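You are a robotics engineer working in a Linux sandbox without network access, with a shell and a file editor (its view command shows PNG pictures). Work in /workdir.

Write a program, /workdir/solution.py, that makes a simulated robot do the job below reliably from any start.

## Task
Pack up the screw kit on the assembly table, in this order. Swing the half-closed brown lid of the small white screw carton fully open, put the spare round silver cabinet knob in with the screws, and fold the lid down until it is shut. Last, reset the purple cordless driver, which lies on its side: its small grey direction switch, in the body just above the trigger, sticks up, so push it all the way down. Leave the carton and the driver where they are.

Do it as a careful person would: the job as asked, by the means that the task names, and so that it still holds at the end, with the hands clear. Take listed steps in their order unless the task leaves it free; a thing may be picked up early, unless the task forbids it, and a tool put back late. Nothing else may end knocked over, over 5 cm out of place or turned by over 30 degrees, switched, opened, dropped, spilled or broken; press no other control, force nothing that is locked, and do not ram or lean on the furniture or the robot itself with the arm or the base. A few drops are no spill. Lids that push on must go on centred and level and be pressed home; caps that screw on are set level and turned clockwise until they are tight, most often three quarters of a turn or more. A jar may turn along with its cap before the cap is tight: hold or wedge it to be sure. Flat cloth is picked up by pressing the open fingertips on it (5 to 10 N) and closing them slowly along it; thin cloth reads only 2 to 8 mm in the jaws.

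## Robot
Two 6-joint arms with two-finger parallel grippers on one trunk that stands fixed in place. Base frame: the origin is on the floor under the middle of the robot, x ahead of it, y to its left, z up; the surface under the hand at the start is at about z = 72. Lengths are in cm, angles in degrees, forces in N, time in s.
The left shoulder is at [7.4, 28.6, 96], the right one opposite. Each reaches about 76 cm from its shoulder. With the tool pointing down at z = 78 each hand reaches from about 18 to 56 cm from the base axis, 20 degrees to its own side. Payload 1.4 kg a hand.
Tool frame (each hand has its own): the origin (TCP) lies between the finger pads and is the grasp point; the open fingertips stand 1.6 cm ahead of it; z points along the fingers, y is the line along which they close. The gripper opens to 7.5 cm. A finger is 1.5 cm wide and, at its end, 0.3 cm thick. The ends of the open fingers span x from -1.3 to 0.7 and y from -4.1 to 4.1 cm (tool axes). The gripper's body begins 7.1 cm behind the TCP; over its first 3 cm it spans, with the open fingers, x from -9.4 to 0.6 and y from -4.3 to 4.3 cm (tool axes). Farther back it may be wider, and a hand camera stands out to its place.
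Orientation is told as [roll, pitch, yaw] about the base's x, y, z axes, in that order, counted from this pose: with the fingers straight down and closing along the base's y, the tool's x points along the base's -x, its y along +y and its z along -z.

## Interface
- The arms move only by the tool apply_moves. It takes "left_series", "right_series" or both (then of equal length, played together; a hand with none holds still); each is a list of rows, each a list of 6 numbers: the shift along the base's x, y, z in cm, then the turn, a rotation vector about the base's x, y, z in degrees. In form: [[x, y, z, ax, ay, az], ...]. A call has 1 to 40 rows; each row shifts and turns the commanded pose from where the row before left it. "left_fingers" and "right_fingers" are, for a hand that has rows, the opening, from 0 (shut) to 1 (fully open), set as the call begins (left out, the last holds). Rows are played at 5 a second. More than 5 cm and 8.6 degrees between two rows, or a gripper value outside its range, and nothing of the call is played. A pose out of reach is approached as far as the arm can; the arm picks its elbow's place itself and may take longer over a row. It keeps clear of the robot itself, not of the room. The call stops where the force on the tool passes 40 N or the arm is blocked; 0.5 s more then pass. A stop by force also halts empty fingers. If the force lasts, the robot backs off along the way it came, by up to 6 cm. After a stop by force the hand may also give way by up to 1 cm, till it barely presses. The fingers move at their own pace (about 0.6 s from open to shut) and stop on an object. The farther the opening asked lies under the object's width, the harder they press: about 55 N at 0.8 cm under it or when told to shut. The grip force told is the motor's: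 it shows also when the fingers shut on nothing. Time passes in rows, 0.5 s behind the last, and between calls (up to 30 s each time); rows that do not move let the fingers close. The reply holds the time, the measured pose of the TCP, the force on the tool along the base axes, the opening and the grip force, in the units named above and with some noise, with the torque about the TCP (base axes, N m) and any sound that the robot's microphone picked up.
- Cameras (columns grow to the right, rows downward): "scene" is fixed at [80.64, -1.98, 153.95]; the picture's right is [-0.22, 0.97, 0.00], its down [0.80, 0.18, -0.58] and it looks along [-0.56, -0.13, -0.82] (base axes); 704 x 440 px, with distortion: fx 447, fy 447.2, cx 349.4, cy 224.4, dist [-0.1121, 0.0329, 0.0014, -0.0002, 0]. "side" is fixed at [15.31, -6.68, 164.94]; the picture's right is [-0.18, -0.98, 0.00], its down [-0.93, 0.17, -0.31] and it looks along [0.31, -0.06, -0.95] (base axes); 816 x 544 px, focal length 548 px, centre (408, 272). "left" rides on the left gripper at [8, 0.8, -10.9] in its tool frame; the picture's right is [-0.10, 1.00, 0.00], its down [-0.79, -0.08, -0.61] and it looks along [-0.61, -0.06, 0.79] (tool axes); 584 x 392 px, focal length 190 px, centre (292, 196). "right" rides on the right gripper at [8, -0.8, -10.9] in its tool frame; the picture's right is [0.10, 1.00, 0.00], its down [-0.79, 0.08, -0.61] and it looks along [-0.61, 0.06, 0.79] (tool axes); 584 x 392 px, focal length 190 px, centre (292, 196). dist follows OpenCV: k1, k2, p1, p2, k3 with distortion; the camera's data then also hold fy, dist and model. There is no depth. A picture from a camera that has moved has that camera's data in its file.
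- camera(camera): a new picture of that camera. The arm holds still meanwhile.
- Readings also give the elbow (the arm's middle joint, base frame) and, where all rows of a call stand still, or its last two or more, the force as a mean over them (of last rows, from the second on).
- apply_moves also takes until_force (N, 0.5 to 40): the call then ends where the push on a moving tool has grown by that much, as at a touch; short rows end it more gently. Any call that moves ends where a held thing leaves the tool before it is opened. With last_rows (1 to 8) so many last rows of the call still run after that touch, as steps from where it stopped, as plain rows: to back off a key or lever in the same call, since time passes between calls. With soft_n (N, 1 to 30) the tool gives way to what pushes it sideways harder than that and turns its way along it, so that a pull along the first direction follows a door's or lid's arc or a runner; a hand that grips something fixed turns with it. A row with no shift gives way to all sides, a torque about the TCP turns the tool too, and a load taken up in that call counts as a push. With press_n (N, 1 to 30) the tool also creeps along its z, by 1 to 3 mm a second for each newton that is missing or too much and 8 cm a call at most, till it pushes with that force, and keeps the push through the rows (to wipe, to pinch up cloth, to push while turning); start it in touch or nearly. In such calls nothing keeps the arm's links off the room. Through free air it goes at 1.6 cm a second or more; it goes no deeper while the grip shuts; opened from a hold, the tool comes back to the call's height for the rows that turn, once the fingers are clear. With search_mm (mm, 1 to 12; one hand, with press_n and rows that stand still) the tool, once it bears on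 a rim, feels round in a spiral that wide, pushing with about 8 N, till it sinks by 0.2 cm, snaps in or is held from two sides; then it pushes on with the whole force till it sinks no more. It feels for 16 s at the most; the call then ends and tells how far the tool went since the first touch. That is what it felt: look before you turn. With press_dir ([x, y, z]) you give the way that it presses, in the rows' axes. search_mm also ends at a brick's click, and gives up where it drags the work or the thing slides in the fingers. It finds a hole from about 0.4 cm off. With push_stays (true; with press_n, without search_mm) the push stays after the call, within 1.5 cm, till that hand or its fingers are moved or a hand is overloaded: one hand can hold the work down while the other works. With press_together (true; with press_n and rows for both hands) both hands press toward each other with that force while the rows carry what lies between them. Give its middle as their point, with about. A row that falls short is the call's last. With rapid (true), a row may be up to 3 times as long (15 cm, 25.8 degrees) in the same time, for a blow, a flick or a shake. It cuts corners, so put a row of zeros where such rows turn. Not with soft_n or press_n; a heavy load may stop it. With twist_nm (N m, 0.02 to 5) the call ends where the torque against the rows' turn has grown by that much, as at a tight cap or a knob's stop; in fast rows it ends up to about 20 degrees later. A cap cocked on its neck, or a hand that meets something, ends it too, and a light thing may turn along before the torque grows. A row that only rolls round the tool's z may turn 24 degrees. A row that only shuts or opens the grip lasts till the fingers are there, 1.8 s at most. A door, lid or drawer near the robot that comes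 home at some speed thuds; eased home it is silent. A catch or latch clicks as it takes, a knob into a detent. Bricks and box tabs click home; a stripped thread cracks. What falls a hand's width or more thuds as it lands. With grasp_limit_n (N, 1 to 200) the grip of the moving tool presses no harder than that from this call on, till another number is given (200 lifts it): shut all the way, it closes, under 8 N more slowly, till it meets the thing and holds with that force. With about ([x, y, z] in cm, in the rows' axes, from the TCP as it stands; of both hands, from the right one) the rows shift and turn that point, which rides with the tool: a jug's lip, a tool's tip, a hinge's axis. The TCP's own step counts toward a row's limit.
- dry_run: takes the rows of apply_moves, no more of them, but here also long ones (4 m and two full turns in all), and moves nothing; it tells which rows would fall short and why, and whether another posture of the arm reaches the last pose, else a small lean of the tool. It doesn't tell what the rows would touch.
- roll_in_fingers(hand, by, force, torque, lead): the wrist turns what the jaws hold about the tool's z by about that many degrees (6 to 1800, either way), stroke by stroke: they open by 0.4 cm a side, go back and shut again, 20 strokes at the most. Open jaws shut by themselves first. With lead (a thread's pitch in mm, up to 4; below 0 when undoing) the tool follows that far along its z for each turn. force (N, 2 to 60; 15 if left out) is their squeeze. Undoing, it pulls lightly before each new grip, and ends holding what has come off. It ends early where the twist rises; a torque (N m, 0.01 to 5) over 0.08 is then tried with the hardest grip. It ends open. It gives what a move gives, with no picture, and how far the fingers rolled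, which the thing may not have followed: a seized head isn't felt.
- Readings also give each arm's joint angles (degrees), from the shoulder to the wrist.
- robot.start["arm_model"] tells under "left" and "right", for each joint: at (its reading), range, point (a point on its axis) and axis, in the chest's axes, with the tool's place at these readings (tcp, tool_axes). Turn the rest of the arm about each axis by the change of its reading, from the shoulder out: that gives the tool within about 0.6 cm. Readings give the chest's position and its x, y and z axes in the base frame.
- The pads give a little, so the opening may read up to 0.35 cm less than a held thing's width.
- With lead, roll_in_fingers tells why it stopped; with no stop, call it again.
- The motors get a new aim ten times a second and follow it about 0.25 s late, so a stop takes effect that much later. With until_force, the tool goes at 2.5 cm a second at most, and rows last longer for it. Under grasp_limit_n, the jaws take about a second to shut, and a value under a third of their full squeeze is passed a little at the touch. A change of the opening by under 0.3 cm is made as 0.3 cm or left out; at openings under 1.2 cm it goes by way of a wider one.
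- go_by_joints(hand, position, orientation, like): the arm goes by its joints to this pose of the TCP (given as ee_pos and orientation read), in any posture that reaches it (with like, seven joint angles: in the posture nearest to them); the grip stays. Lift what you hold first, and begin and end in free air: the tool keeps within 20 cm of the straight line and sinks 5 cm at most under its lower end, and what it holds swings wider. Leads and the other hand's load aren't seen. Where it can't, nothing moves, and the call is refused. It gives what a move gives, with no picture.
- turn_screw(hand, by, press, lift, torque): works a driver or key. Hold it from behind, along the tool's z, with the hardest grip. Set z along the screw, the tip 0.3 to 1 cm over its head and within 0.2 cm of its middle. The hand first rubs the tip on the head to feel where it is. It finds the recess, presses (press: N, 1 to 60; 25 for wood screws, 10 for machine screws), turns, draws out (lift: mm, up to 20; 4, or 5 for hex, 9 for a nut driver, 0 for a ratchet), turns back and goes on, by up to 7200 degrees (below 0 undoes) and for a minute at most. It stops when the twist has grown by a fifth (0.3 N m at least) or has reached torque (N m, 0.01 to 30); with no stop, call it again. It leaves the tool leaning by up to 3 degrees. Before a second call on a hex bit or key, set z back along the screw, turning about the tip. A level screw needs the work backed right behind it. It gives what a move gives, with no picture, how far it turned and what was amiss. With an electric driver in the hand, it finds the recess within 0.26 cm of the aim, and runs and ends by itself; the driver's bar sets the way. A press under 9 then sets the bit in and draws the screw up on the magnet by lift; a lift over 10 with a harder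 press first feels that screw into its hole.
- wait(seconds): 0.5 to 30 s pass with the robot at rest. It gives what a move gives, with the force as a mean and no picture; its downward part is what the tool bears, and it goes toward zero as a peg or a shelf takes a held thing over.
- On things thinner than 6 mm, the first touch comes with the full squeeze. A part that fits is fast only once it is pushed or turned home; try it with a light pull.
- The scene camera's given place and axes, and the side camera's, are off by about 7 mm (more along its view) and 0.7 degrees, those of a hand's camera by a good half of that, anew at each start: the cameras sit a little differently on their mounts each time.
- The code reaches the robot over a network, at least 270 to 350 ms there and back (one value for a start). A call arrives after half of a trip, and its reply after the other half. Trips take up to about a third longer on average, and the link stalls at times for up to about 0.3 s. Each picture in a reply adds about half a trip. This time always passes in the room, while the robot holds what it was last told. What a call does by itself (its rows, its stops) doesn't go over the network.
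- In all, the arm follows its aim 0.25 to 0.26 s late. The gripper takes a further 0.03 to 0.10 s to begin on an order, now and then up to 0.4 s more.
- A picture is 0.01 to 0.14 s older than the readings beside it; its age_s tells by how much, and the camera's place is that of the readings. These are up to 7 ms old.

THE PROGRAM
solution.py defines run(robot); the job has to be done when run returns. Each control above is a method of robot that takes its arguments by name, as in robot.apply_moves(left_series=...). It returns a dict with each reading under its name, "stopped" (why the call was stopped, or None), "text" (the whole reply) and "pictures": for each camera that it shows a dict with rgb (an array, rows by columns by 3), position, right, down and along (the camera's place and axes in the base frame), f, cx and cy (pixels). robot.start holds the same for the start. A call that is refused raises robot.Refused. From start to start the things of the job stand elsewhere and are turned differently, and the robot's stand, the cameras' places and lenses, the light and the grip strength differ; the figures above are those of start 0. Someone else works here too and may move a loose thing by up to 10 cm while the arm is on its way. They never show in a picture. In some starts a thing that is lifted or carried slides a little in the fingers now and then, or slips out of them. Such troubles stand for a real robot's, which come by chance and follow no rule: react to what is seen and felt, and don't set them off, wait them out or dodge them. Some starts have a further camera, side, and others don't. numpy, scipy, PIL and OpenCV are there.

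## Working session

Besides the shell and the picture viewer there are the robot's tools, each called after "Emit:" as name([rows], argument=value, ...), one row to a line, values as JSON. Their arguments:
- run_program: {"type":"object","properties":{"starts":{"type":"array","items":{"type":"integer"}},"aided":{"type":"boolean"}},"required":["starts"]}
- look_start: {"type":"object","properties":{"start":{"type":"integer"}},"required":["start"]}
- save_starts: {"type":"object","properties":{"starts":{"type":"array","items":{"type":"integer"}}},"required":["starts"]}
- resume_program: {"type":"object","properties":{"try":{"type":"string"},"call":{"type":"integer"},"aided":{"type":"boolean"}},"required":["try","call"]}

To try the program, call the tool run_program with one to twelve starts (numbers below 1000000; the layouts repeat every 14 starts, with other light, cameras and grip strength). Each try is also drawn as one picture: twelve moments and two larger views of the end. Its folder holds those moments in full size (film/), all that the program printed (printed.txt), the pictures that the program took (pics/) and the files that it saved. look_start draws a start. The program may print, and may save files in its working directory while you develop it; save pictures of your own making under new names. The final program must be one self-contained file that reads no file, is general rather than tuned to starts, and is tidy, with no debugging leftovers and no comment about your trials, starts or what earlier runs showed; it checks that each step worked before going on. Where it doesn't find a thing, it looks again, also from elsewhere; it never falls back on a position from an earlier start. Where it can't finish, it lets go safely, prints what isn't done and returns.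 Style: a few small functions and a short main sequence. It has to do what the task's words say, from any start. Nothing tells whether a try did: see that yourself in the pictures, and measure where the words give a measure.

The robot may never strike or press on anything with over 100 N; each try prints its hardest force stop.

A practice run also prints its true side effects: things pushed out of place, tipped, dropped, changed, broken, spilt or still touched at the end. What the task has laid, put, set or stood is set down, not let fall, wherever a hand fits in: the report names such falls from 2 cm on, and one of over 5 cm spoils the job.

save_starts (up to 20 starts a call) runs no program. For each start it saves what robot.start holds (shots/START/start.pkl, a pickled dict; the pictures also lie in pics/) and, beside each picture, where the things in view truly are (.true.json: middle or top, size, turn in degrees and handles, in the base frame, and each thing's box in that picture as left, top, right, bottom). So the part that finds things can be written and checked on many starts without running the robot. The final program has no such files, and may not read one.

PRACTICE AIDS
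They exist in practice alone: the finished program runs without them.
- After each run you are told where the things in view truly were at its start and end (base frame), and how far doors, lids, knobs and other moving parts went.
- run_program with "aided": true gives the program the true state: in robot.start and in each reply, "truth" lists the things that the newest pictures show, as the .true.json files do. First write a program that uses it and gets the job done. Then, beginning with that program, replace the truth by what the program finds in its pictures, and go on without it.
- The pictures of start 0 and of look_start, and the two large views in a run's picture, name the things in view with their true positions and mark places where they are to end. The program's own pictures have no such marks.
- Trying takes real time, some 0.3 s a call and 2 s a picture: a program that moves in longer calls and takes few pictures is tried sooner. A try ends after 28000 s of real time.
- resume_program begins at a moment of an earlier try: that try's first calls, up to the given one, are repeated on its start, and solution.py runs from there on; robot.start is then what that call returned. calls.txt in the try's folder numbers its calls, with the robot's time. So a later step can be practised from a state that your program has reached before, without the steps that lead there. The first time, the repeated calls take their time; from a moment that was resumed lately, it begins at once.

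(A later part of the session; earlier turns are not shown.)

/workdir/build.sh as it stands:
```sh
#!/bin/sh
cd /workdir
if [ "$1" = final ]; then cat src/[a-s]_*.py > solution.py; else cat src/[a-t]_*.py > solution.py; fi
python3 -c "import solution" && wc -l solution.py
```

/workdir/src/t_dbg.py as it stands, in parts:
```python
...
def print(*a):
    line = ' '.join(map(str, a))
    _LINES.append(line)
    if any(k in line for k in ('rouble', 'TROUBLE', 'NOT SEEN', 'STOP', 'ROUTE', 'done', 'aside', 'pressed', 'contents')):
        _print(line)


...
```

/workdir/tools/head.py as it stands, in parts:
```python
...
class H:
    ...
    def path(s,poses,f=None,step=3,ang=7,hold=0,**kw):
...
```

```bash
cd /workdir && cat src/f_things.py src/g_bench.py
```

```text
# ---------------------------------------------------------------- things

Sighting = namedtuple("Sighting", "pose view colour edges")


class Thing:
    """A thing on the table, with its pose as last seen.

    It is searched for by its mark, a part of a telling colour and size, in all of its stances.
    """

    name = mark = size = stances = None
    state_spread, reaches, least_colour, least_edges = 0.001, (7, 5, 4, 3, 2, 2), 0.4, 0.55

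    def __init__(self):
        self.pose = None

    @property
    def parts(self):
        return [] if self.pose is None else self.shape(self.pose)

    def variants(self, pose):
        return [pose]

    def telling(self, eyes):
        """The merit of each place of a camera for making out the thing's state."""
        return 0.0

    def guesses(self, view):
        """Poses that put the mark on a spot of its colour, the likeliest first."""
        poses = np.c_[np.tile([0, 0, TABLE], (len(self.stances), 1)), self.stances]
        marks = [next(part for part in self.shape(pose) if part.name == self.mark) for pose in poses]
        middles = np.array([part.corners.mean(0) for part in marks])
        found = []
        for spot in blobs(view, marks[0].colour, middles[0, 2], self.size, 6):
            on_ray = spot + (view.eye - spot) * (middles - spot)[:, 2:] / (view.eye - spot)[2]
            placed = poses + np.pad(on_ray - middles, [(0, 0), (0, 2)])
            found.append(best_match(view, self.shape, placed, 0.35 * self.size))
        return [pose for _, pose in sorted(found, key=lambda match: -match[0])[:3]]

    def refine(self, view, pose, reach):
        """Shift and turn a pose until its colours agree best with the picture."""
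        pose = best_match(view, self.shape, [pose], reach, 21, (-1.2, -0.6, 0, 0.6, 1.2))[1]
        for scale in (1, 0.4):
            pose = best_match(view, self.shape, self.variants(pose), 0.1 * self.size * scale, 3)[1]
            turned = pose + scale * grid([0], [0], [0], (0, -5, 5, -10, 10), [0])
            pose = best_match(view, self.shape, turned, 0.15 * self.size * scale)[1]
        return pose

    def fit(self, view, pose, others):
        """Fit a pose to the edges; None if the picture does not bear it out, or other parts hide it."""
        pose, view, edges = fit_edges(view, self.shape, pose, [2, 2, 0.6, 5, self.state_spread], self.reaches)
        parts = self.shape(pose)
        shown = view.shows(view.project(patches(view, parts)[0])).mean()
        colour = colour_scores(view, parts, np.zeros((1, 3)))[0] / max(shown, 0.4)
        self.last = (shown, colour, edges)
        if shown < 0.3 or colour < self.least_colour or edges < self.least_edges:
            return None
        return None if hidden(middle_of(parts), view.eye[None], others)[0] else Sighting(pose, view, colour, edges)

    def sight(self, view, others):
        """Find the thing where it was last seen, or else anywhere in the view."""
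        def best(poses):
            sightings = [self.fit(view, pose, others) for pose in poses]
            return max(filter(None, sightings), default=None,
                       key=lambda one: one.colour + one.edges + 0.08 * (one is sightings[0]))

        sighting = self.pose is not None and best([self.pose, self.refine(view, self.pose, 3.0)])
        sighting = sighting or best(self.refine(view, pose, 0.3 * self.size) for pose in self.guesses(view))
        if sighting:
            self.pose = sighting.pose
        return sighting


class Carton(Thing):
    """The lid stays as it is left, so its angle is read from a picture only while lid_known is off."""

    name, mark, size, lid_known = "carton", "lid", 9, False
    shape = staticmethod(carton_parts)

    @property
    def state_spread(self):
        return 0.001 if self.lid_known else 5

    @property
    def stances(self):
        return grid(range(0, 360, 15), [45 if self.pose is None else self.pose[4]])

    def variants(self, pose):
        return [pose] if self.lid_known else [np.r_[pose[:4], angle] for angle in range(0, 171, 5)]

    def telling(self, eyes):
        edge, further = on_arc(self.pose, FLAP_RADIUS, self.pose[4] + np.array([0, 1]))
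        return 8 * norm(np.cross(edge - eyes, further - edge)) / norm(edge - eyes) / norm(further - edge)

    def contents(self, view):
        """The middle and the radius of the widest grey patch that the view shows on the brown floor."""
        places = on_thing(self.pose, grid(np.arange(-4.6, 4.7, 0.2), np.arange(-5.6, 5.7, 0.2), [0.3])).reshape(47, 57, 3)
        pixels = view.project(places)
        walls = moved(self.parts[:4] + self.parts[5:], np.eye(3), 0 * Z)
        covered = np.min([part.entry(view.eye, places - view.eye) for part in walls], axis=0) < 1
        shown = ~ndimage.binary_dilation(covered, iterations=2) & (sample(view.free, pixels) > 0.99)
        warmth = sample(cv2.GaussianBlur(view.shades[..., 1], (0, 0), 0.8), pixels)
        if shown.mean() < 0.3:
            return None, 0.0
        grey = shown & (warmth < np.percentile(warmth[shown], 85) - 0.3)
        radii = 0.2 * ndimage.distance_transform_edt(np.pad(grey, 1))[1:-1, 1:-1]
        self.dbg = (warmth, shown, grey)
        return places.reshape(-1, 3)[radii.argmax()], radii.max()


class Knob(Thing):
    name, mark, size, reaches = "knob", "head", 3, (4, 3, 2, 2)
    least_colour, least_edges = 0.45, 0.3
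    shape = staticmethod(knob_parts)
    stances = np.r_[[(0, 0), (0, 180)], grid(range(0, 360, 30), [107])]

    def variants(self, pose):
        return [np.r_[pose[:3], stance] for stance in self.stances]

    def fit(self, view, pose, others):
        """Any grey spot is much like a knob, so it also has to have table round it."""
        sighting = super().fit(view, pose, others)
        around = sighting and sighting.view.project(sighting.pose[:3] + lathe(Z, 0, (1, 3), (1, 4)))[None]
        return sighting if sighting and sample(view.colours["table"], around).mean() > 0.1 else None


class Driver(Thing):
    name, mark, size = "driver", "motor", 7
    shape = staticmethod(driver_parts)
    stances = grid(range(0, 360, 15), [SWITCH_TRAVEL])

    def switch_height(self, view):
        """How far the switch sticks up, told by how much of its dark side shows under its grey top."""
        foot, heights, scores = on_thing(self.pose, SWITCH_FLUSH), np.arange(0, 0.75, 0.1), []
        across = np.linalg.svd([foot - view.eye])[2][1:]
        for height in heights:
            plane = foot + height / 2 * Z + grid(*[np.linspace(-1, 1, 51)] * 2).reshape(51, 51, 2) @ across
            side, top = (Part("switch", None, lathe(Z, foot, (low, 0.44), (height + 0.01, 0.44))) for low in (0, height))
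            side, top = (np.isfinite(part.entry(view.eye, plane - view.eye)) for part in (side, top))
            model = cv2.GaussianBlur(np.float32(0.8 * top - side), (0, 0), 1.8)[8:-8, 8:-8]
            picture = sample(view.shades[..., 0], view.project(plane))
            scores.append(cv2.matchTemplate(picture, model, cv2.TM_CCOEFF_NORMED).max())
        self.scores = np.array(scores)
        return heights[np.argmax(scores)]


# ---------------------------------------------------------------- the bench

# One pose of a way of working, for many ways at once, with the balls that have to clear the parts.
Stage = namedtuple("Stage", "tip axes hand parts")
HEADROOM = [Part("headroom", None, grid((20, 150), (-150, 150), (0, TABLE + 18)))]
CLUTTER = [Part("clutter", None, grid((20, 150), (-150, 150), (0, TABLE + 4.5)))]
SURVEY_POINTS = grid((50, 62, 40), (-12, 12), [TABLE + 2])


def shortfall(value, wanted, least):
    """A penalty that grows as a margin falls short, and rules out what has less than the least."""
    return np.where(value < least, np.inf, 4 * np.maximum(1 - value / wanted, 0) ** 2)


def plan(arms, course):
    """The best way through a course as (score, arm, poses), or None.

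    course(arm) gives the merits of many ways and their stages.
    """
    best = None
    for arm in arms:
        merit, stages = course(arm)
        axes = np.array([stage.axes for stage in stages])
        tips = np.array([np.broadcast_to(stage.tip, (len(merit), 3)) for stage in stages])
        scores = merit - shortfall(arm.slack(tips, axes).min(0), 8, 1.5)
        for batch in np.array_split(np.argsort(-scores), len(scores) // 100 + 1):
            if scores[batch[0]] <= (best[0] if best else -np.inf):
                break
            room = np.min([clearance(tips[at, batch], axes[at, batch], stage.hand, stage.parts)
                           for at, stage in enumerate(stages)], axis=0)
            totals = scores[batch] - shortfall(room, 1.5, 0.1)
            if totals.max() > (best[0] if best else -np.inf):
                way = batch[totals.argmax()]
                best = totals.max(), arm, list(zip(tips[:, way], axes[:, way]))
    return best


def viewing(point, distance, parts, like=None, telling=lambda eyes: 0.0):
    """The course of a single pose from which the hand's camera sees a point well."""
    def course(arm):
        axes = arm.attitudes(point)
        tips = point - distance * axes[:, :, 2]
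        eyes = tips + axes @ CAMERA
        merit = telling(eyes) - ((slant(point - eyes) - 33) / 12) ** 2 - slant(axes[:, :, 2]) / 30
        merit -= angle_between(axes, arm.pose[1] if like is None else like) / 40
        return merit, [Stage(tips, axes, balls(OPENING) + [0, 0, 0, 1.5], parts)]
    return course


class Bench:
    """The robot and what it knows of the table."""

    def __init__(self, robot):
        self.robot = robot
        self.arms = [Arm(robot, "left"), Arm(robot, "right")]
        self.hand_cameras = {arm.name: HandCamera(arm) for arm in self.arms}
        self.carton, self.knob, self.driver = self.things = Carton(), Knob(), Driver()
        self.table_colours = {name: self.prepare(name, picture).table_colour()
                              for name, picture in robot.start["pictures"].items()}

    def parts(self, *without):
        return FURNITURE + [part for thing in self.things if thing not in without for part in thing.parts]

    def parts_with_lid(self, angle, *without):
        return self.parts(self.carton, *without) + carton_parts(np.r_[self.carton.pose[:4], angle])

    def prepare(self, name, picture):
        view = View(picture)
        return self.hand_cameras[name].correct(view) if name in self.hand_cameras else view

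    def view(self, name):
        view = self.prepare(name, self.robot.camera(camera=name)["pictures"][name])
        view.sort_colours(self.table_colours[name])
        return view

    def look(self, name, thing, view=None):
        """Look for a thing through a camera. Big things also show how a hand is really turned."""
        view = view or self.view(name)
        sighting = thing.sight(view, self.parts(thing) if thing is self.knob else FURNITURE)
        if sighting and thing is not self.knob and name in self.hand_cameras:
            self.hand_cameras[name].learn(view, sighting.view)
        return sighting

    def plan(self, course, what, arm=None):
        way = plan([arm] if arm else self.arms, course)
        if way is None:
            raise Trouble(f"no hand can {what}")
        return way[1:]

    def park(self, *arms):
        for arm in arms or self.arms:
            arm.park(self.parts())

    def go(self, arm, pose, gap=None):
        self.park(*[other for other in self.arms if other is not arm])
        arm.travel(pose, self.parts(self.knob) if arm.loaded else self.parts(), gap)

    def viewpoints(self):
        """The names of the cameras, each when it has a view of the table: the fixed ones first."""
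        self.park()
        yield from (name for name in self.table_colours if name not in self.hand_cameras)
        for far_side, point in product((False, True), SURVEY_POINTS):
            arm = self.arms[int((point[1] < 0) != far_side)]
            way = None if arm.loaded else plan([arm], viewing(point, 24, self.parts() + HEADROOM))
            if way:
                self.go(arm, way[2][0], OPENING)
                yield arm.name

    def search(self, *things):
        """Search the table for things, from one place after another. Returns those not found."""
        missing = list(things)
        for name in self.viewpoints():
            view = self.view(name)
            for thing in (self.carton, self.driver, self.knob):
                sighting = (thing in missing or self.knob in missing) and self.look(name, thing, view)
                if sighting and name in self.hand_cameras:
                    view = sighting.view
                if sighting and thing in missing:
                    missing.remove(thing)
            if not missing:
                break
        return missing

    def find(self, *things):
        for thing in self.search(*things):
            raise Trouble(f"the {thing.name} is nowhere to be seen")

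    def inspect(self, arm, thing, like=None, telling=lambda eyes: 0.0):
        """See a thing from close by with a hand, held like the given axes if it can be."""
        for distance in (15, 20, 17):
            course = viewing(middle_of(thing.parts), distance, self.parts(self.knob) if arm.loaded else self.parts(), like, telling)
            self.go(arm, self.plan(course, f"see the {thing.name}", arm)[1][0], None if arm.loaded else OPENING)
            before, sighting = thing.pose, self.look(arm.name, thing)
            if sighting and norm(thing.pose[:2] - before[:2]) < 5:
                return sighting
            if not sighting:
                self.find(thing)
        raise Trouble(f"the {thing.name} cannot be made out from close by")

    def lid_angle(self, arm, expected):
        """See how far the lid is open, from where its angle shows best."""
        self.carton.pose[4], self.carton.lid_known = expected, False
        self.inspect(arm, self.carton, telling=self.carton.telling)
        self.carton.pose[4], self.carton.lid_known = np.clip(self.carton.pose[4], 0, LID_OPEN), True
        return self.carton.pose[4]

    def nearest(self, thing):
        return min(self.arms, key=lambda arm: norm(arm.base - thing.pose[:3]))
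```

```bash
cd /workdir && cat src/h_steps.py src/t_dbg.py
```

```text
# ---------------------------------------------------------------- the lid

def sweeping(bench, target):
    """The course on which the shut fingers get behind the lid and push it round to an angle."""
    carton = bench.carton.pose
    now, sign = carton[4], 1 if target == LID_OPEN else -1
    arc = np.linspace(now - 22 * sign, target, 4 + int(abs(target - now) / 15))
    # While the lid overhangs the fingers they rise with its edge, or they would drag the carton.
    radii = 7.7 + 1.3 * np.maximum(sign * polar(arc)[1], 0) ** 2
    way = [(12.5, now - 26 * sign), (9.7, now - 26 * sign), *zip(radii, arc)]
    pushing = about(Z, carton[3]) @ X * -sign

    def course(arm):
        axes = arm.attitudes(carton[:3])
        merit = -(norm(axes[:, :2, 2] - 0.3 * pushing[:2]) / 0.4) ** 2 + np.minimum(axes[:, :, 0] @ pushing + 0.3, 0) * 3
        stages = []
        for at, (radius, angle) in enumerate(way):
            lid = now if at == 0 else np.clip(angle + 45 * sign, 0, LID_OPEN)
            stages.append(Stage(on_arc(carton, radius, angle) - lowest_corner(axes), axes,
                                balls(0, 0 if at == 0 else 2.5), bench.parts_with_lid(lid)))
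        return merit, stages + [stages[-1]._replace(tip=stages[-1].tip + 4 * Z - 2 * axes[:, :, 2])]
    return course


def sweep_lid(bench, target, depth=0.0):
    """Push the lid round to an angle, aiming some depth lower at the end. Returns its angle as seen."""
    what = "push the lid round"
    arm, poses = bench.plan(sweeping(bench, target), what)
    bench.inspect(arm, bench.carton, poses[0][1])
    arm, poses = bench.plan(sweeping(bench, target), what, arm)
    (first, axes), (last, _), (clear, _) = poses[0], poses[-2], poses[-1]
    bench.go(arm, (first - 2 * axes[:, 2], axes), 0)
    arm.settle(poses[0], 0.5)
    if arm.move(poses[1:-3] + [(last + 2 * Z, axes)], 1.2) and arm.move([(last + 0.8 * Z, axes)], 0.6):
        arm.move([(last - depth * Z, axes)], 0.4, rest=2)
    arm.withdraw(2 * Z, clear - last - 2 * Z)
    return bench.lid_angle(arm, target)


def pinching(bench):
    """The course on which the fingers take the open lid by its flap and swing it partly up."""
    carton = bench.carton.pose
    side, lean, along, end, lag = grid((0, 180), range(-50, 51, 5), (-3, 0, 3), (120, 128, 136, 144), (0, 6, 12)).T
    hinge = about(Z, carton[3]) @ Y

    def pose(share, back=0.0):
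        angle = carton[4] + share * (end - carton[4])
        swing = about(hinge, 180 - angle + lag * (1 - 2 * share))
        upright = about(Z, carton[3] + 90) @ about(Y, lean) @ about(Z, side) @ DOWN
        axes = swing @ upright
        lowest = (swing @ lowest_corner(upright)[..., None])[..., 0]
        return on_arc(carton, FLAP_RADIUS, angle - 4, along) - lowest - back * axes[:, :, 2], axes

    def course(arm):
        around = bench.parts(bench.carton) + stand(BOX, carton)
        stages = [Stage(*pose(0, 3.5), balls(3.5), bench.parts()), Stage(*pose(0), balls(3.5, 2.5), bench.parts())]
        stages += [Stage(*pose(share), balls(0), around) for share in (0.2, 0.4, 0.6, 0.8, 1)]
        merit = -(lean / 35) ** 2 - abs(along) / 10 - ((end - 120) / 16) ** 2 - (lag / 9) ** 2
        return merit, stages + [Stage(*pose(1, 3.5), balls(3), around)]
    return course


def raise_lid(bench):
    """Swing the open lid up far enough for a finger to get behind it."""
    what = "take the lid by its flap"
    arm, poses = bench.plan(pinching(bench), what)
    bench.inspect(arm, bench.carton, poses[0][1])
    arm, poses = bench.plan(pinching(bench), what, arm)
    bench.go(arm, poses[0], 3.5)
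    arm.move([((poses[0][0] + poses[1][0]) / 2, poses[1][1])], 1)
    arm.settle(poses[1], 0.3, 2)
    arm.grip(0, 5)
    arm.move(poses[2:-1], 1)
    arm.grip(3)
    arm.withdraw(poses[-1][0] - poses[-2][0] + Z)
    if bench.lid_angle(arm, 130) > LID_BEHIND:
        raise Trouble("the lid did not come up with the fingers")


def push_lid_home(bench, target):
    """Push the lid to one end of its travel, again and harder until it is there or goes no farther."""
    short = np.inf
    for depth in (0.7, 1.1, 1.5):
        before, short = short, abs(sweep_lid(bench, target, depth) - target)
        if short < 4 or before - 1.5 < short < 9:
            bench.carton.pose[4] = target
            return
    raise Trouble("the lid does not go all the way")


def open_lid(bench):
    """Open the lid, having first moved the knob from where the lid would put it out of reach."""
    if bench.knob.pose is None:
        find_knob(bench)
    if knob_under_lid(bench):
        if bench.carton.pose[4] > LID_BEHIND:
            raise_lid(bench)
        if bench.carton.pose[4] > 80:
            sweep_lid(bench, 55)
        move_knob_aside(bench)
    if bench.carton.pose[4] < LID_OPEN - 4:
        push_lid_home(bench, LID_OPEN)


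def shut_lid(bench):
    if bench.carton.pose[4] > LID_BEHIND:
        raise_lid(bench)
    push_lid_home(bench, 0)


# ---------------------------------------------------------------- the knob

GRASP_GAP = 5.2
LID_BEHIND = 152


def grasping(knob, parts, like=None):
    """The course on which open fingers come down round the knob: its stem if upright, else its head."""
    lying = 45 < knob[4] < 135
    head, stem = knob_parts(knob)[0].corners.mean(0), about(Z, knob[3]) @ X * lying
    spot = np.r_[head[:2], knob[2] + (0.6 if lying else 1.55)]

    def course(arm):
        axes = arm.attitudes(spot)
        axes = axes[np.abs(axes[:, 2, 1]) < 0.4]
        tips = spot - axes @ [-0.35, 0, -1] * [1, 1, 0] - lowest_corner(axes) * Z
        hover = tips - 5 * axes[:, :, 2]
        eyes = hover + axes @ CAMERA
        merit = -(axes[:, 2, 1] / 0.16) ** 2 - slant(axes[:, :, 2]) / 30 - (slant(spot - eyes) / 40) ** 2
        merit += np.minimum(clearance(tips, axes, BODY, CLUTTER), 0) - 4 * (axes[:, :, 1] @ stem) ** 2
        for point in spot + grid((-1.5, 1.5), (-1.5, 1.5), [0]):
            merit -= hidden(point, eyes, parts)
        if like is not None:
            merit -= angle_between(axes, like) / 10
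        hand, things = balls(GRASP_GAP), [part for part in parts if part.name != "table"]
        return merit, [Stage(hover, axes, hand, parts), Stage((hover + tips) / 2, axes, hand, parts),
                       Stage(tips, axes, balls(GRASP_GAP, 2.5), parts), Stage(tips, axes, hand, things)]
    return course


def knob_under_lid(bench):
    """Whether the knob is much harder to take with the lid open than with it half shut."""
    ways = [plan(bench.arms, grasping(bench.knob.pose, bench.parts_with_lid(angle, bench.knob))) for angle in (LID_OPEN, 45)]
    lid_open, half_shut = [way[0] if way else -99 for way in ways]
    return lid_open < half_shut - (8 if bench.carton.pose[4] > LID_BEHIND else 3.5)


def find_knob(bench):
    """Search for the knob, if need be also under the open lid."""
    if bench.carton.pose[4] <= LID_BEHIND:
        bench.find(bench.knob)
    elif bench.search(bench.knob):
        bench.knob.pose = None
        raise_lid(bench)
        bench.find(bench.knob)


def check_hold(arm):
    if arm.gap < 0.6:
        raise Trouble("the knob is not in the fingers")


def pick_knob(bench):
    """Take the knob off the table. Returns the arm that holds it and the pose in which it took it."""
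    knob, arm, like = bench.knob, None, None
    for _ in range(5):
        arm, poses = bench.plan(grasping(knob.pose, bench.parts(knob), like), "take the knob", arm)
        if not bench.hand_cameras[arm.name].learnt:
            bench.inspect(arm, bench.carton, poses[0][1])
        hover, axes = poses[0]
        if like is not None and angle_between(axes, like) < 8 and norm(hover - arm.pose[0]) < 1.8:
            break
        bench.go(arm, poses[0], GRASP_GAP)
        before, like = knob.pose, axes
        if not bench.look(arm.name, knob) and bench.search(knob):
            knob.pose = None
            raise Trouble("the knob is gone from its place")
        if norm(knob.pose[:2] - before[:2]) > 4 or norm(hover - arm.pose[0]) > 4:
            arm, like = None, None
    else:
        raise Trouble("the knob does not stay in its place")
    arm.settle(poses[1], 0.3, 3)
    arm.settle(poses[2], 0.25, 3)
    arm.grip(0)
    check_hold(arm)
    tip, axes = arm.taken_at = arm.pose
    arm.held = (middle_of(knob.parts) - tip) @ axes
    arm.move([(tip + 1.5 * Z, axes), (hover + Z, axes)], 1)
    check_hold(arm)
    return arm


def set_down(bench, arm, poses):
    """Carry the knob to the first pose, lower it through the others, let go and draw back."""
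    bench.go(arm, poses[0])
    arm.settle(poses[0], 0.5, 2)
    for pose in poses[1:]:
        check_hold(arm)
        arm.move([pose], 0.8, rest=1)
    arm.settle(poses[-1], 0.5, 1)
    check_hold(arm)
    tip, axes = arm.pose
    arm.grip(max(arm.gap + 1, 3.6))
    bench.knob.pose = np.r_[(tip + axes @ arm.held)[:2], bench.knob.pose[2:]]
    arm.held = None
    arm.withdraw(poses[0][0] - poses[-1][0] + Z)


def laying(bench, view):
    """The course on which the held knob is set down, as it was taken, on bare table clear of the lid."""
    spots = bench.knob.pose[:3] + grid(range(-16, 17, 2), range(-16, 17, 2), [0])
    around = lathe(Z, 0, (0, 2), (0, 4), (0, 6))
    bare = sample(view.colours["table"], view.project(spots[:, None] + around)).mean(1)
    parts = [part for part in bench.parts(bench.knob) + bench.parts_with_lid(LID_OPEN, bench.knob) if part.name != "table"]
    room = np.min([part.distance(spots + 6 * Z) for part in parts], axis=0)

    def course(arm):
        tip, axes = arm.taken_at
        swing = about(Z, arm.azimuth(spots) - arm.azimuth(tip))
        tips, axes = spots + swing @ (tip - bench.knob.pose[:3]), swing @ axes
        merit = 6 * bare + np.minimum(room, 7) / 2 - norm(spots - tip) / 10 - np.maximum(norm(spots - arm.base - TABLE * Z) - 55, 0) / 4
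        hand = np.r_[balls(GRASP_GAP), [[*arm.held, 3]]]
        return merit, [Stage(tips - back * axes[:, :, 2] + 0.1 * Z, axes, hand, parts) for back in (5, 1.5, 0)]
    return course


def move_knob_aside(bench):
    bench.park()
    view = bench.view("scene")
    arm = pick_knob(bench)
    set_down(bench, arm, bench.plan(laying(bench, view), "set the knob aside", arm)[1])
    if not bench.look(arm.name, bench.knob):
        bench.find(bench.knob)


def placing(bench):
    """The course on which the held knob goes straight down into the carton."""
    carton = bench.carton.pose
    walls = [part for part in bench.parts(bench.knob) if part.name not in ("floor", "table")]

    def course(arm):
        axes, hand = arm.attitudes(carton[:3]), np.r_[balls(4), [[*arm.held, 1.8]]]
        local = (hand[:, :3] - arm.held) @ np.swapaxes(axes, -1, -2) @ about(Z, carton[3]) + 2.6 * Z
        radii = np.where(local[..., 2] - hand[:, 3] < 8, hand[:, 3], -99)[..., None]
        middle = ((local + radii).max(1) + (local - radii).min(1)) / 2 * [1, 1, 0]
        tips = on_thing(carton, 2.6 * Z - middle) - axes @ arm.held
        merit = -slant(axes[:, :, 2]) / 30 - angle_between(axes, arm.pose[1]) / 90
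        return merit, [Stage(tips + up * Z, axes, hand, walls) for up in (9.5, 5, 1.5, 0)]
    return course


def knob_packed(bench):
    """Whether a look into the carton, with one hand or the other, shows the knob."""
    def steep(eyes):
        return -slant(middle_of(bench.carton.parts[:5]) - eyes) / 3
    for arm in sorted(bench.arms, key=lambda arm: norm(arm.pose[0] - bench.carton.pose[:3])):
        if plan([arm], viewing(middle_of(bench.carton.parts), 15, bench.parts())):
            radius = bench.carton.contents(bench.inspect(arm, bench.carton, telling=steep).view)[1]
            print("   contents", radius)
            if radius > 0.95:
                return True
    return False


def pack_knob(bench):
    if bench.knob.pose is None and bench.carton.pose[4] > 100 and knob_packed(bench):
        return
    if bench.knob.pose is None or bench.carton.pose[4] < LID_BEHIND or knob_under_lid(bench):
        open_lid(bench)
    arm, what = pick_knob(bench), "reach into the carton"
    bench.go(arm, bench.plan(placing(bench), what, arm)[1][0])
    check_hold(arm)
    if not bench.look(arm.name, bench.carton):
        bench.inspect(arm, bench.carton)
    set_down(bench, arm, bench.plan(placing(bench), what, arm)[1])
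    bench.knob.pose = None
    if not knob_packed(bench) and not bench.search(bench.knob):
        raise Trouble("the knob has landed outside the carton")


# ---------------------------------------------------------------- the switch

# Where on the switch each press aims, and how hard it bears.
PRESSES = [((0, 0), 11), ((-0.25, -0.25), 16), ((0.25, 0.1), 16), ((0, -0.5), 22), ((-0.3, 0.3), 22), ((0, 0), 30)]


def pressing(bench, aim, like=None):
    """The course on which the shut fingers come down on the switch, their straight side to the motor."""
    driver, parts = bench.driver.pose, bench.parts()
    spot, to_motor = on_thing(driver, SWITCH_FLUSH + [*aim, 0]), about(Z, driver[3]) @ Y
    beside = [part for part in parts if part.name not in ("switch", "neck", "handle")]

    def course(arm):
        axes = arm.attitudes(spot)
        real = bench.hand_cameras[arm.name].twist @ axes
        dip, bank = -real[:, 2, 0], -real[:, 2, 1]
        tips = spot - 0.75 * real[:, :, 0] - np.clip(bank, -0.2, 0.2)[:, None] * real[:, :, 1]
        merit = 10 * (real[:, :, 0] @ to_motor - 1) - ((dip - 0.12) / 0.1) ** 2 - (bank / 0.25) ** 2
        if like is not None:
            merit -= angle_between(axes, like) / 10
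        return merit, [Stage(tips + 5 * Z, axes, balls(OPENING), parts),
                       Stage(tips + 2 * Z, axes, balls(0, 4), beside), Stage(tips, axes, balls(0, 6), beside)]
    return course


def switch_height(bench, arm):
    """Hover over the switch and see how far it sticks up."""
    for _ in range(3):
        hover = bench.plan(pressing(bench, (0, 0)), "press the switch", arm)[1][0]
        bench.go(arm, hover, OPENING)
        before, sighting = bench.driver.pose, bench.look(arm.name, bench.driver)
        if not sighting:
            bench.inspect(arm, bench.driver)
        elif norm(sighting.pose[:2] - before[:2]) < 2:
            return bench.driver.switch_height(sighting.view)
    raise Trouble("the switch cannot be made out")


def reset_switch(bench):
    arm, poses = bench.plan(pressing(bench, (0, 0)), "press the switch")
    bench.inspect(arm, bench.driver, poses[0][1])
    switch_height(bench, arm)
    for aim, force in PRESSES:
        flush = bench.plan(pressing(bench, aim, arm.pose[1]), "press the switch", arm)[1][-1]
        arm.grip(0)
        arm.bear_down(flush, force)
        print("   pressed", (arm.pose[0] - flush[0]) @ about(Z, bench.driver.pose[3]), arm.read("ft_force").round(0))
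        arm.withdraw(4 * Z)
        if switch_height(bench, arm) < 0.05:
            return
    raise Trouble("the switch does not go all the way down")


# ---------------------------------------------------------------- the job

def let_go(bench):
    """Put back whatever a hand holds, and take both hands out of the way."""
    for arm in bench.arms:
        if arm.pose[0][2] < TABLE + 11:
            arm.move([(arm.pose[0] + min(TABLE + 11 - arm.pose[0][2], 6) * Z, arm.pose[1])])
        if arm.loaded and arm.gap > 0.6:
            tip, axes = arm.taken_at
            set_down(bench, arm, [(tip - back * axes[:, 2], axes) for back in (5, 1.5, 0)])
        elif arm.loaded:
            arm.held = bench.knob.pose = None
    bench.park()


def survey(bench):
    bench.find(*bench.things)
    bench.carton.lid_known = True


def attempt(bench, step, tries=4):
    """Do a step; after a trouble let go, look at the table anew and begin it again."""
    for number in range(tries):
        try:
            if number:
                let_go(bench)
                bench.carton.lid_known = False
                bench.find(bench.carton, bench.driver)
                bench.lid_angle(bench.nearest(bench.carton), bench.carton.pose[4])
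            step(bench)
            return True
        except (Trouble, bench.robot.Refused) as trouble:
            print(f"Trouble: {trouble}.")
    return False


def run(robot):
    bench = Bench(robot)
    to_do = {"find the things": survey, "open the lid": open_lid,
             "put the knob in": pack_knob, "shut the lid": shut_lid, "reset the switch": reset_switch}
    for name, step in list(to_do.items()):
        if not attempt(bench, step):
            break
        del to_do[name]
    attempt(bench, let_go, 1)
    print("Not done: " + ", ".join(to_do) + "." if to_do else "All done.")


import pickle, time, traceback
np.set_printoptions(precision=2, suppress=True, linewidth=160)
LOG, MOVES = [], []
TRUTH = {}
_print, _LINES = print, []


def print(*a):
    line = ' '.join(map(str, a))
    _LINES.append(line)
    if any(k in line for k in ('rouble', 'TROUBLE', 'NOT SEEN', 'STOP', 'ROUTE', 'done', 'aside', 'pressed', 'contents')):
        _print(line)


def _truth(reply):
    T = {t['name']: t for t in reply.get('truth', [])}
    TRUTH.clear()
    if 'open screw carton' in T:
        c = T['open screw carton']
        TRUTH['carton'] = np.array([*c['centre'][:2], 72, c['yaw'] + 180, T.get('carton lid', {}).get('now', np.nan)])
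    if 'cabinet knob' in T:
        c = T['cabinet knob']
        TRUTH['knob'] = np.array([*c['centre'][:2], c['foot_top_z'][0], 0, c['tilt']])
    if 'cordless driver direction switch' in T:
        c = T['cordless driver direction switch']
        TRUTH['driver'] = np.array([*c['centre'][:2], 72, -18, c['now']])


class _Robot:
    def __init__(self, robot):
        self._r = robot

    def __getattr__(self, name):
        return getattr(self._r, name)

    def camera(self, camera):
        r = self._r.camera(camera=camera)
        e = dict(r)
        e['tag'] = _STEP[-1]
        b = _BENCH[0]
        for arm in b.arms:
            if arm.name == camera:
                e['pose'], e['gap'], e['loaded'] = arm.pose, arm.gap, arm.loaded
                e['twist'], e['wobble'] = b.hand_cameras[camera].twist, 2. if b.hand_cameras[camera].learnt else 3.
        e['known'] = {t.name: None if t.pose is None else t.pose.copy() for t in b.things}
        e['lid_known'] = b.carton.lid_known
        LOG.append(e)
        _truth(r)
        return r


_STEP, _BENCH = ['find'], []
_init, _look, _play, _route = Bench.__init__, Bench.look, Arm.play, Arm.route


def _new_init(self, robot):
    _BENCH.append(self)
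    _init(self, robot)
    print('cameras', list(self.table_colours))
    if _NO_SIDE:
        self.table_colours.pop('side', None)


def _new_look(self, name, thing, view=None):
    s = _look(self, name, thing, view)
    txt = f"  #{len(LOG)} {name[:5]} {thing.name} "
    if s:
        d = s.pose - TRUTH.get(thing.name, np.full(5, np.nan))
        d[3] = (d[3] + 180) % 360 - 180
        txt += f"{s.pose.round(1)} c{s.colour:.2f} e{s.edges:.2f}" + (f" err {d.round(1)}" if thing.name in TRUTH else "")
    else:
        txt += f"NOT SEEN {np.array(getattr(thing, 'last', []))}"
    print(txt)
    return s


def _new_play(self, poses, gap=None, rest=0, **options):
    global _DROP
    if _DROP and self.loaded and _STEP[-1] == 'pack_knob' and len(poses) > 6:
        _play(self, poses[:max(1, int(len(poses) * _DROP))])
        _DROP = 0
        _play(self, [], 5, 4)
        _play(self, [], 0, 4)
        return False
    if False and _STEP[-1] in _TRACE and len(poses) > 12 and gap is None and self.gap < 1:
        return all(_new_play(self, poses[i:i + 2]) for i in range(0, len(poses), 2))
    ok = _play(self, poses, gap, rest, **options)
    r = self.reading
    if not ok or 'short' in r['text']:
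        print('  STOP', self.name, r['stopped'], '|', [l for l in r['text'].split('\n') if 'short' in l][:1])
    MOVES.append(dict(step=_STEP[-1], arm=self.name, n=len(poses), goal=poses[-1] if poses else None, pose=self.pose, gap=self.gap, F=self.read('ft_force'), t=r['t'], stopped=r['stopped'], joints=self.read('joint angles'), options=options))
    if _TRACE and _STEP[-1] in _TRACE and self.pose[0][2] < 92:
        q = self.robot._r.camera(camera=_TRACE_CAM if _TRACE_CAM in self.robot.start['pictures'] else 'scene')
        T = {t['name']: t for t in q.get('truth', [])}
        c = T.get('open screw carton')
        MOVES[-1]['truth'] = c and (c['centre'], c['yaw'], c['tilt'], T.get('carton lid', {}).get('now'))
    return ok


def _new_route(self, *a):
    r = _route(self, *a)
    if self.route_score < -1:
        print('  ROUTE', self.route_score)
    return r


def _wrap(f):
    def g(*a, **k):
        _STEP.append(f.__name__)
        print(f.__name__, max(a.reading['t'] for a in _BENCH[0].arms))
        try:
            r = f(*a, **k)
            if f.__name__ == 'switch_height':
                print('   height', r, _BENCH[0].driver.scores, 'true', TRUTH.get('driver', [None] * 5)[4])
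            return r
        finally:
            _STEP.pop()
    return g


_ONLY_OPEN, _NO_SIDE, _DROP, _COLLECT = False, False, 0, True
_TRACE, _TRACE_CAM = (), 'scene'
Bench.__init__, Bench.look, Arm.play, Arm.route = _new_init, _new_look, _new_play, _new_route
for _n in ('sweep_lid', 'raise_lid', 'pick_knob', 'pack_knob', 'reset_switch', 'move_knob_aside', 'knob_packed', 'set_down', 'let_go', 'switch_height'):
    if _n in globals():
        globals()[_n] = _wrap(globals()[_n])
_run = run
if _COLLECT:
    def _run(robot):
        b = Bench(robot)
        survey(b)
        push_lid_home(b, LID_OPEN)
        rng = np.random.default_rng(int(b.knob.pose[0] * 1000))
        for k in range(4):
            try:
                arm = pick_knob(b)
                print('pressed: picked', k, arm.gap, b.knob.pose)
            except Trouble as e:
                print('TROUBLE', e)
                return
            while True:
                spot = np.r_[rng.uniform(42, 64), rng.uniform(-5, 24), 72]
                if min(p.distance(spot + 6 * Z) for p in b.parts(b.knob)[2:]) > 8:
                    break
            b.go(arm, (spot + 9 * Z, wrist_axes(arm.azimuth(spot), rng.uniform(30, 50), rng.uniform(-40, 40), rng.uniform(-90, 90))))
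            arm.grip(6)
            arm.held = None
            for n, name in enumerate(b.viewpoints()):
                b.view(name)
                if 'knob' in TRUTH:
                    b.knob.pose = np.r_[TRUTH['knob'][:2], 72, 0, TRUTH['knob'][4]]
                if n > 5:
                    break
if _ONLY_OPEN:
    def _run(robot):
        b = Bench(robot)
        survey(b)
        push_lid_home(b, LID_OPEN)


def run(robot):
    try:
        _run(_Robot(robot))
    except Trouble as e:
        print('TROUBLE', e)
    finally:
        pickle.dump([dict(robot.start)] + LOG, open('log.pkl', 'wb'))
        open('debug.txt', 'w').write('\n'.join(_LINES))
        pickle.dump(MOVES, open('moves.pkl', 'wb'))
```

```bash
cd /workdir && sed -i 's/= False, False, 0, True/= False, False, 0, False/' src/t_dbg.py && ./build.sh && ls runs | tail -12 && cat /tmp/tc.py /tmp/kz.py && cat runs/023*115*/debug.txt 2>/dev/null | tail -40; ls runs/023*115*
```

```text
1461 solution.py
020_start11
021_start100
021_start103
021_start108
021_start11
022_start100
022_start103
022_start108
022_start11
023_start112
023_start115
023_start124
import sys,pickle,glob,numpy as np,cv2
sys.path.insert(0,'/workdir'); import solution as S
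from scipy.spatial.transform import Rotation
np.set_printoptions(precision=2,suppress=True,linewidth=200)
class R: pass
def truthof(e):
    S._truth(e); return dict(S.TRUTH)
def replay(d):
    L=pickle.load(open(d+'/log.pkl','rb')); r=R(); r.start=L[0]; b=S.Bench(r)
    for i,e in enumerate(L[1:],1):
        name=list(e['pictures'])[0]
        if name in b.hand_cameras:
            hc=b.hand_cameras[name]; arm=hc.arm; tip,axes=e['pose']
            arm.reading={f'{name}_ee_pos':tip-1.6*axes[:,2],f'{name}_orientation':Rotation.from_matrix(axes@S.DOWN).as_euler('xyz',degrees=True),f'{name}_finger_gap':e['gap']}
            arm.held=np.zeros(3) if e['loaded'] else None; hc.twist=e['twist']; hc.learnt=e['wobble']<2.5
        yield i,e,name,b,b.prepare(name,e['pictures'][name])
if __name__=='__main__':
  out=[]
  for d in sorted(glob.glob('runs/01[2346]_*')):
    for i,e,name,b,v in replay(d):
        if name not in b.hand_cameras: continue
        T=truthof(e); which='knob' if e['tag']=='pick_knob' and 4<e['gap']<6 else 'driver' if 'switch' in e['tag'] else 'carton'
        if which not in T or np.isnan(T[which]).any(): continue
        th=getattr(b,which); b.carton.lid_known=True
        n=v.shows(v.project(S.WORK_AREA)).sum(); own=v.table_colour() if n>10 else b.table_colours[name]
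        res=[]
        for tab in (b.table_colours[name],own):
            v.sort_colours(tab); th.last=(0,0,0); th.pose=T[which].copy()
            th.fit(v,th.refine(v,T[which],2.0),S.FURNITURE); res.append(th.last[1])
        out.append((res[0],res[1],n))
        if min(res)<0.6 or abs(res[0]-res[1])>0.12: print(d[5:],i,which,n,own-b.table_colours[name],np.array(res))
  out=np.array(out); print(len(out),out.mean(0),out.min(0))
import sys; sys.path.insert(0,'/tmp')
from tc import *
tiles=[]
for a in sys.argv[1:]:
    d,idx=a.split(':'); idx=list(map(int,idx.split(',')))
    for i,e,name,b,v in replay(d):
        if i>max(idx): break
        if i not in idx: continue
        v.sort_colours(b.table_colours[name]); T=truthof(e).get('knob'); c,r=v.project(np.r_[T[:2],73.3]).astype(int)
        m=(np.dstack([np.clip(v.colours[k],0,1) for k in('dark','table','steel')])*255).astype(np.uint8)
        w=v.shades[...,1]-b.table_colours[name][1]; w=np.dstack([np.clip(128+w*400,0,255).astype(np.uint8)]*3)
        tiles.append(np.vstack([cv2.resize(np.pad(x,((40,40),(40,40),(0,0)))[r+10:r+70,c+10:c+70],(200,200),interpolation=cv2.INTER_CUBIC) for x in (v.rgb,m,w)]))
cv2.imwrite('view/a.png',np.hstack(tiles)[...,::-1])
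  ROUTE -1.122968387422504
  #32 scene carton [ 43.7 -12.8  72.4 261.6 170. ] c0.60 e0.94 err [ 0.9 -0.2  0.4 -0.4 -0. ]
  #32 scene driver [ 63.6 -16.7  72.7 342.    0.8] c0.89 e0.83 err [ 1.4 -0.7  0.7 -0.   0. ]
  #32 scene knob NOT SEEN [1.   0.5  0.44]
  #33 side carton [ 43.3 -11.8  72.  261.6 170. ] c0.64 e0.91 err [ 0.5  0.8 -0.  -0.4 -0. ]
  #33 side driver [ 61.1 -15.8  72.7 342.    0.8] c0.84 e0.90 err [-1.1  0.2  0.7  0.   0. ]
  #33 side knob [ 37.1 -10.6  72.   88.2 107. ] c0.45 e0.65
  #34 left knob NOT SEEN [0.78 0.51 0.27]
  #35 scene carton [ 43.8 -12.6  72.4 261.5 170. ] c0.60 e0.92 err [ 1.  -0.   0.4 -0.5 -0. ]
  #35 scene driver [ 63.8 -16.6  72.7 342.    0.8] c0.89 e0.86 err [ 1.6 -0.6  0.7 -0.   0. ]
  #35 scene knob NOT SEEN [1.   0.52 0.55]
  #36 side carton [ 43.4 -11.8  72.  261.7 170. ] c0.64 e0.91 err [ 0.6  0.8  0.  -0.3 -0. ]
  #36 side driver [ 61.1 -15.8  72.7 342.    0.8] c0.83 e0.92 err [-1.1  0.2  0.7 -0.   0. ]
  #36 side knob NOT SEEN [1.   0.43 0.43]
  #37 right carton [ 43.4 -13.5  71.3 261.8 170. ] c0.82 e0.95 err [ 0.6 -0.9 -0.7 -0.2 -0. ]
  #37 right driver [ 62.7 -17.   71.7 342.3   0.8] c0.65 e0.87 err [ 0.5 -1.  -0.3  0.3  0. ]
  #37 right knob NOT SEEN [1.   0.4  0.62]
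  #38 left carton [ 43.2 -13.2  72.1 262.3 170. ] c0.69 e0.97 err [ 0.4 -0.6  0.1  0.3 -0. ]
  #38 left driver NOT SEEN [0.24 0.25 0.21]
  #38 left knob NOT SEEN [0.87 0.52 0.3 ]
  #39 right carton [ 43.  -13.1  71.  262.1 170. ] c0.85 e0.81 err [ 0.2 -0.5 -1.   0.1 -0. ]
  #39 right driver [ 62.7 -16.4  71.2 342.4   0.8] c0.71 e0.88 err [ 0.5 -0.4 -0.8  0.4  0. ]
  #39 right knob NOT SEEN [0.83 0.55 0.22]
  #40 left carton NOT SEEN [0.07 0.18 0.  ]
  #40 left driver NOT SEEN [0.09 0.21 0.  ]
  #40 left knob NOT SEEN [0.73 0.58 0.  ]
  #41 right carton [ 43.5 -13.7  71.4 261.7 170. ] c0.61 e0.92 err [ 0.7 -1.1 -0.6 -0.3 -0. ]
  #41 right driver [ 62.9 -17.1  71.8 342.2   0.8] c0.47 e0.90 err [ 0.7 -1.1 -0.2  0.2  0. ]
  #41 right knob NOT SEEN [0.79 0.6  0.39]
  #42 left carton [ 43.3 -13.4  73.1 262.4 170. ] c0.74 e0.86 err [ 0.5 -0.8  1.1  0.4 -0. ]
  #42 left driver [ 62.8 -15.5  72.1 343.6   0.8] c0.57 e0.84 err [0.6 0.5 0.1 1.6 0. ]
  #42 left knob NOT SEEN [0.75 0.59 0.54]
  #43 left carton [ 43.2 -13.2  72.2 263.7 170. ] c0.76 e0.96 err [ 0.4 -0.6  0.2  1.7 -0. ]
  #43 left driver [ 62.2 -15.8  72.3 344.    0.8] c0.63 e0.94 err [-0.   0.2  0.3  2.   0. ]
  #43 left knob NOT SEEN [0.64 0.58 0.33]
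  #44 right carton [ 43.6 -13.3  71.9 262.7 170. ] c0.58 e0.90 err [ 0.8 -0.7 -0.1  0.7 -0. ]
  #44 right driver NOT SEEN [0.23 0.34 0.71]
  #44 right knob [ 64.   38.8  72.   -2.  107. ] c0.58 e0.31 err [ 19.   38.9  -0.   -2.  107. ]
  #45 left knob [ 76.8  43.5  71.9 206.8 107. ] c0.55 e0.35 err [  31.8   43.6   -0.1 -153.2  107. ]
TROUBLE no hand can take the knobcalls.txt
debug.txt
film
film.png
log.pkl
moves.pkl
pics
printed.txt
solution.py
```

```bash
cd /workdir && sed -n 1,200p runs/023_start115/debug.txt | grep -n "knob\|pick" | head -40; cat > /tmp/tk.py <<'E'
import sys; sys.path.insert(0,'/tmp')
from tc import *
L=pickle.load(open(sys.argv[1]+'/log.pkl','rb'))
for i,e in enumerate(L):
    t=[t for t in e.get('truth',[]) if t['name']=='cabinet knob']
    print(i,list(e['pictures']),[(t['centre'],t['tilt'],t['foot_top_z']) for t in t])
E
python3 /tmp/tk.py runs/023_start115
```

```text
4:  #1 scene knob [61.5 17.2 72.   2.1 -0. ] c0.74 e0.90 err [ 1.3  0.1  0.   2.1 -0. ]
8:pick_knob 43.3
10:  #5 left knob [60.2 17.1 71.7  4.3  0. ] c0.79 e0.88 err [ 0.   0.  -0.3  4.3  0. ]
11:pressed: picked 0 1.67 [60.22 17.1  71.72  4.26  0.  ]
12:pick_knob 169.4
13:  #13 left knob [ 42.7  16.3  72.  145.7 107. ] c0.68 e0.42 err [ -0.4  -0.2   1.3 145.7   0. ]
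14:pressed: picked 1 1.12 [ 42.75  16.3   71.97 145.71 107.  ]
15:pick_knob 276.7
16:  #21 left knob NOT SEEN [1.   0.43 0.31]
19:  #22 scene knob NOT SEEN [1.   0.5  0.58]
22:  #23 side knob NOT SEEN [1.   0.43 0.36]
25:  #24 right knob NOT SEEN [1.   0.41 0.64]
28:  #25 left knob NOT SEEN [0.76 0.6  0.32]
31:  #26 right knob NOT SEEN [0.98 0.49 0.25]
34:  #27 left knob NOT SEEN [0.74 0.58 0.  ]
37:  #28 right knob NOT SEEN [0.8  0.61 0.47]
40:  #29 left knob NOT SEEN [1.   0.41 0.3 ]
43:  #30 left knob [ 37.9  -8.2  72.  179.5 107. ] c0.48 e0.58 err [ -7.1  -8.1  -0.  179.5 107. ]
44:  #31 right knob NOT SEEN [1.   0.43 0.31]
48:  #32 scene knob NOT SEEN [1.   0.5  0.44]
51:  #33 side knob [ 37.1 -10.6  72.   88.2 107. ] c0.45 e0.65
52:  #34 left knob NOT SEEN [0.78 0.51 0.27]
55:  #35 scene knob NOT SEEN [1.   0.52 0.55]
58:  #36 side knob NOT SEEN [1.   0.43 0.43]
61:  #37 right knob NOT SEEN [1.   0.4  0.62]
64:  #38 left knob NOT SEEN [0.87 0.52 0.3 ]
67:  #39 right knob NOT SEEN [0.83 0.55 0.22]
70:  #40 left knob NOT SEEN [0.73 0.58 0.  ]
73:  #41 right knob NOT SEEN [0.79 0.6  0.39]
76:  #42 left knob NOT SEEN [0.75 0.59 0.54]
79:  #43 left knob NOT SEEN [0.64 0.58 0.33]
82:  #44 right knob [ 64.   38.8  72.   -2.  107. ] c0.58 e0.31 err [ 19.   38.9  -0.   -2.  107. ]
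83:  #45 left knob [ 76.8  43.5  71.9 206.8 107. ] c0.55 e0.35 err [  31.8   43.6   -0.1 -153.2  107. ]
84:TROUBLE no hand can take the knob
0 ['scene', 'right', 'left', 'side'] [([60.2, 17.1, 73.3], 0, [72.0, 74.7])]
1 ['scene'] [([60.2, 17.1, 73.3], 0, [72.0, 74.7])]
2 ['right'] [([60.2, 17.1, 73.3], 0, [72.0, 74.7])]
3 ['right'] [([60.2, 17.1, 73.3], 0, [72.0, 74.7])]
4 ['left'] [([60.2, 17.1, 73.3], 0, [72.0, 74.7])]
5 ['left'] [([60.2, 17.1, 73.3], 0, [72.0, 74.7])]
6 ['scene'] [([43.1, 16.5, 73.3], 107, [70.7, 75.8])]
7 ['side'] [([43.1, 16.5, 73.3], 107, [70.7, 75.8])]
8 ['right'] [([43.1, 16.5, 73.3], 107, [70.7, 75.8])]
9 ['left'] [([43.1, 16.5, 73.3], 107, [70.7, 75.8])]
10 ['right'] [([43.1, 16.5, 73.3], 107, [70.7, 75.8])]
11 ['left'] [([43.1, 16.5, 73.3], 107, [70.7, 75.8])]
12 ['right'] [([43.1, 16.5, 73.3], 107, [70.7, 75.8])]
13 ['left'] [([43.1, 16.5, 73.3], 107, [70.7, 75.8])]
14 ['scene'] [([44.2, 8.5, 73.3], 0, [72.0, 74.7])]
15 ['side'] [([44.2, 8.5, 73.3], 0, [72.0, 74.7])]
16 ['right'] [([44.2, 8.5, 73.3], 0, [72.0, 74.7])]
17 ['left'] [([44.2, 8.5, 73.3], 0, [72.0, 74.7])]
18 ['right'] [([44.2, 8.5, 73.3], 0, [72.0, 74.7])]
19 ['left'] [([44.2, 8.5, 73.3], 0, [72.0, 74.7])]
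20 ['right'] [([44.2, 8.5, 73.3], 0, [72.0, 74.7])]
21 ['left'] [([45.0, -0.1, 73.3], 0, [72.0, 74.7])]
22 ['scene'] [([45.0, -0.1, 73.3], 0, [72.0, 74.7])]
23 ['side'] [([45.0, -0.1, 73.3], 0, [72.0, 74.7])]
24 ['right'] []
25 ['left'] []
26 ['right'] []
27 ['left'] []
28 ['right'] [([45.0, -0.1, 73.3], 0, [72.0, 74.7])]
29 ['left'] [([45.0, -0.1, 73.3], 0, [72.0, 74.7])]
30 ['left'] [([45.0, -0.1, 73.3], 0, [72.0, 74.7])]
31 ['right'] []
32 ['scene'] []
33 ['side'] []
34 ['left'] []
35 ['scene'] []
36 ['side'] []
37 ['right'] []
38 ['left'] []
39 ['right'] []
40 ['left'] []
41 ['right'] [([45.0, -0.1, 73.3], 0, [72.0, 74.7])]
42 ['left'] [([45.0, -0.1, 73.3], 0, [72.0, 74.7])]
43 ['left'] [([45.0, -0.1, 73.3], 0, [72.0, 74.7])]
44 ['right'] [([45.0, -0.1, 73.3], 0, [72.0, 74.7])]
45 ['left'] [([45.0, -0.1, 73.3], 0, [72.0, 74.7])]
```

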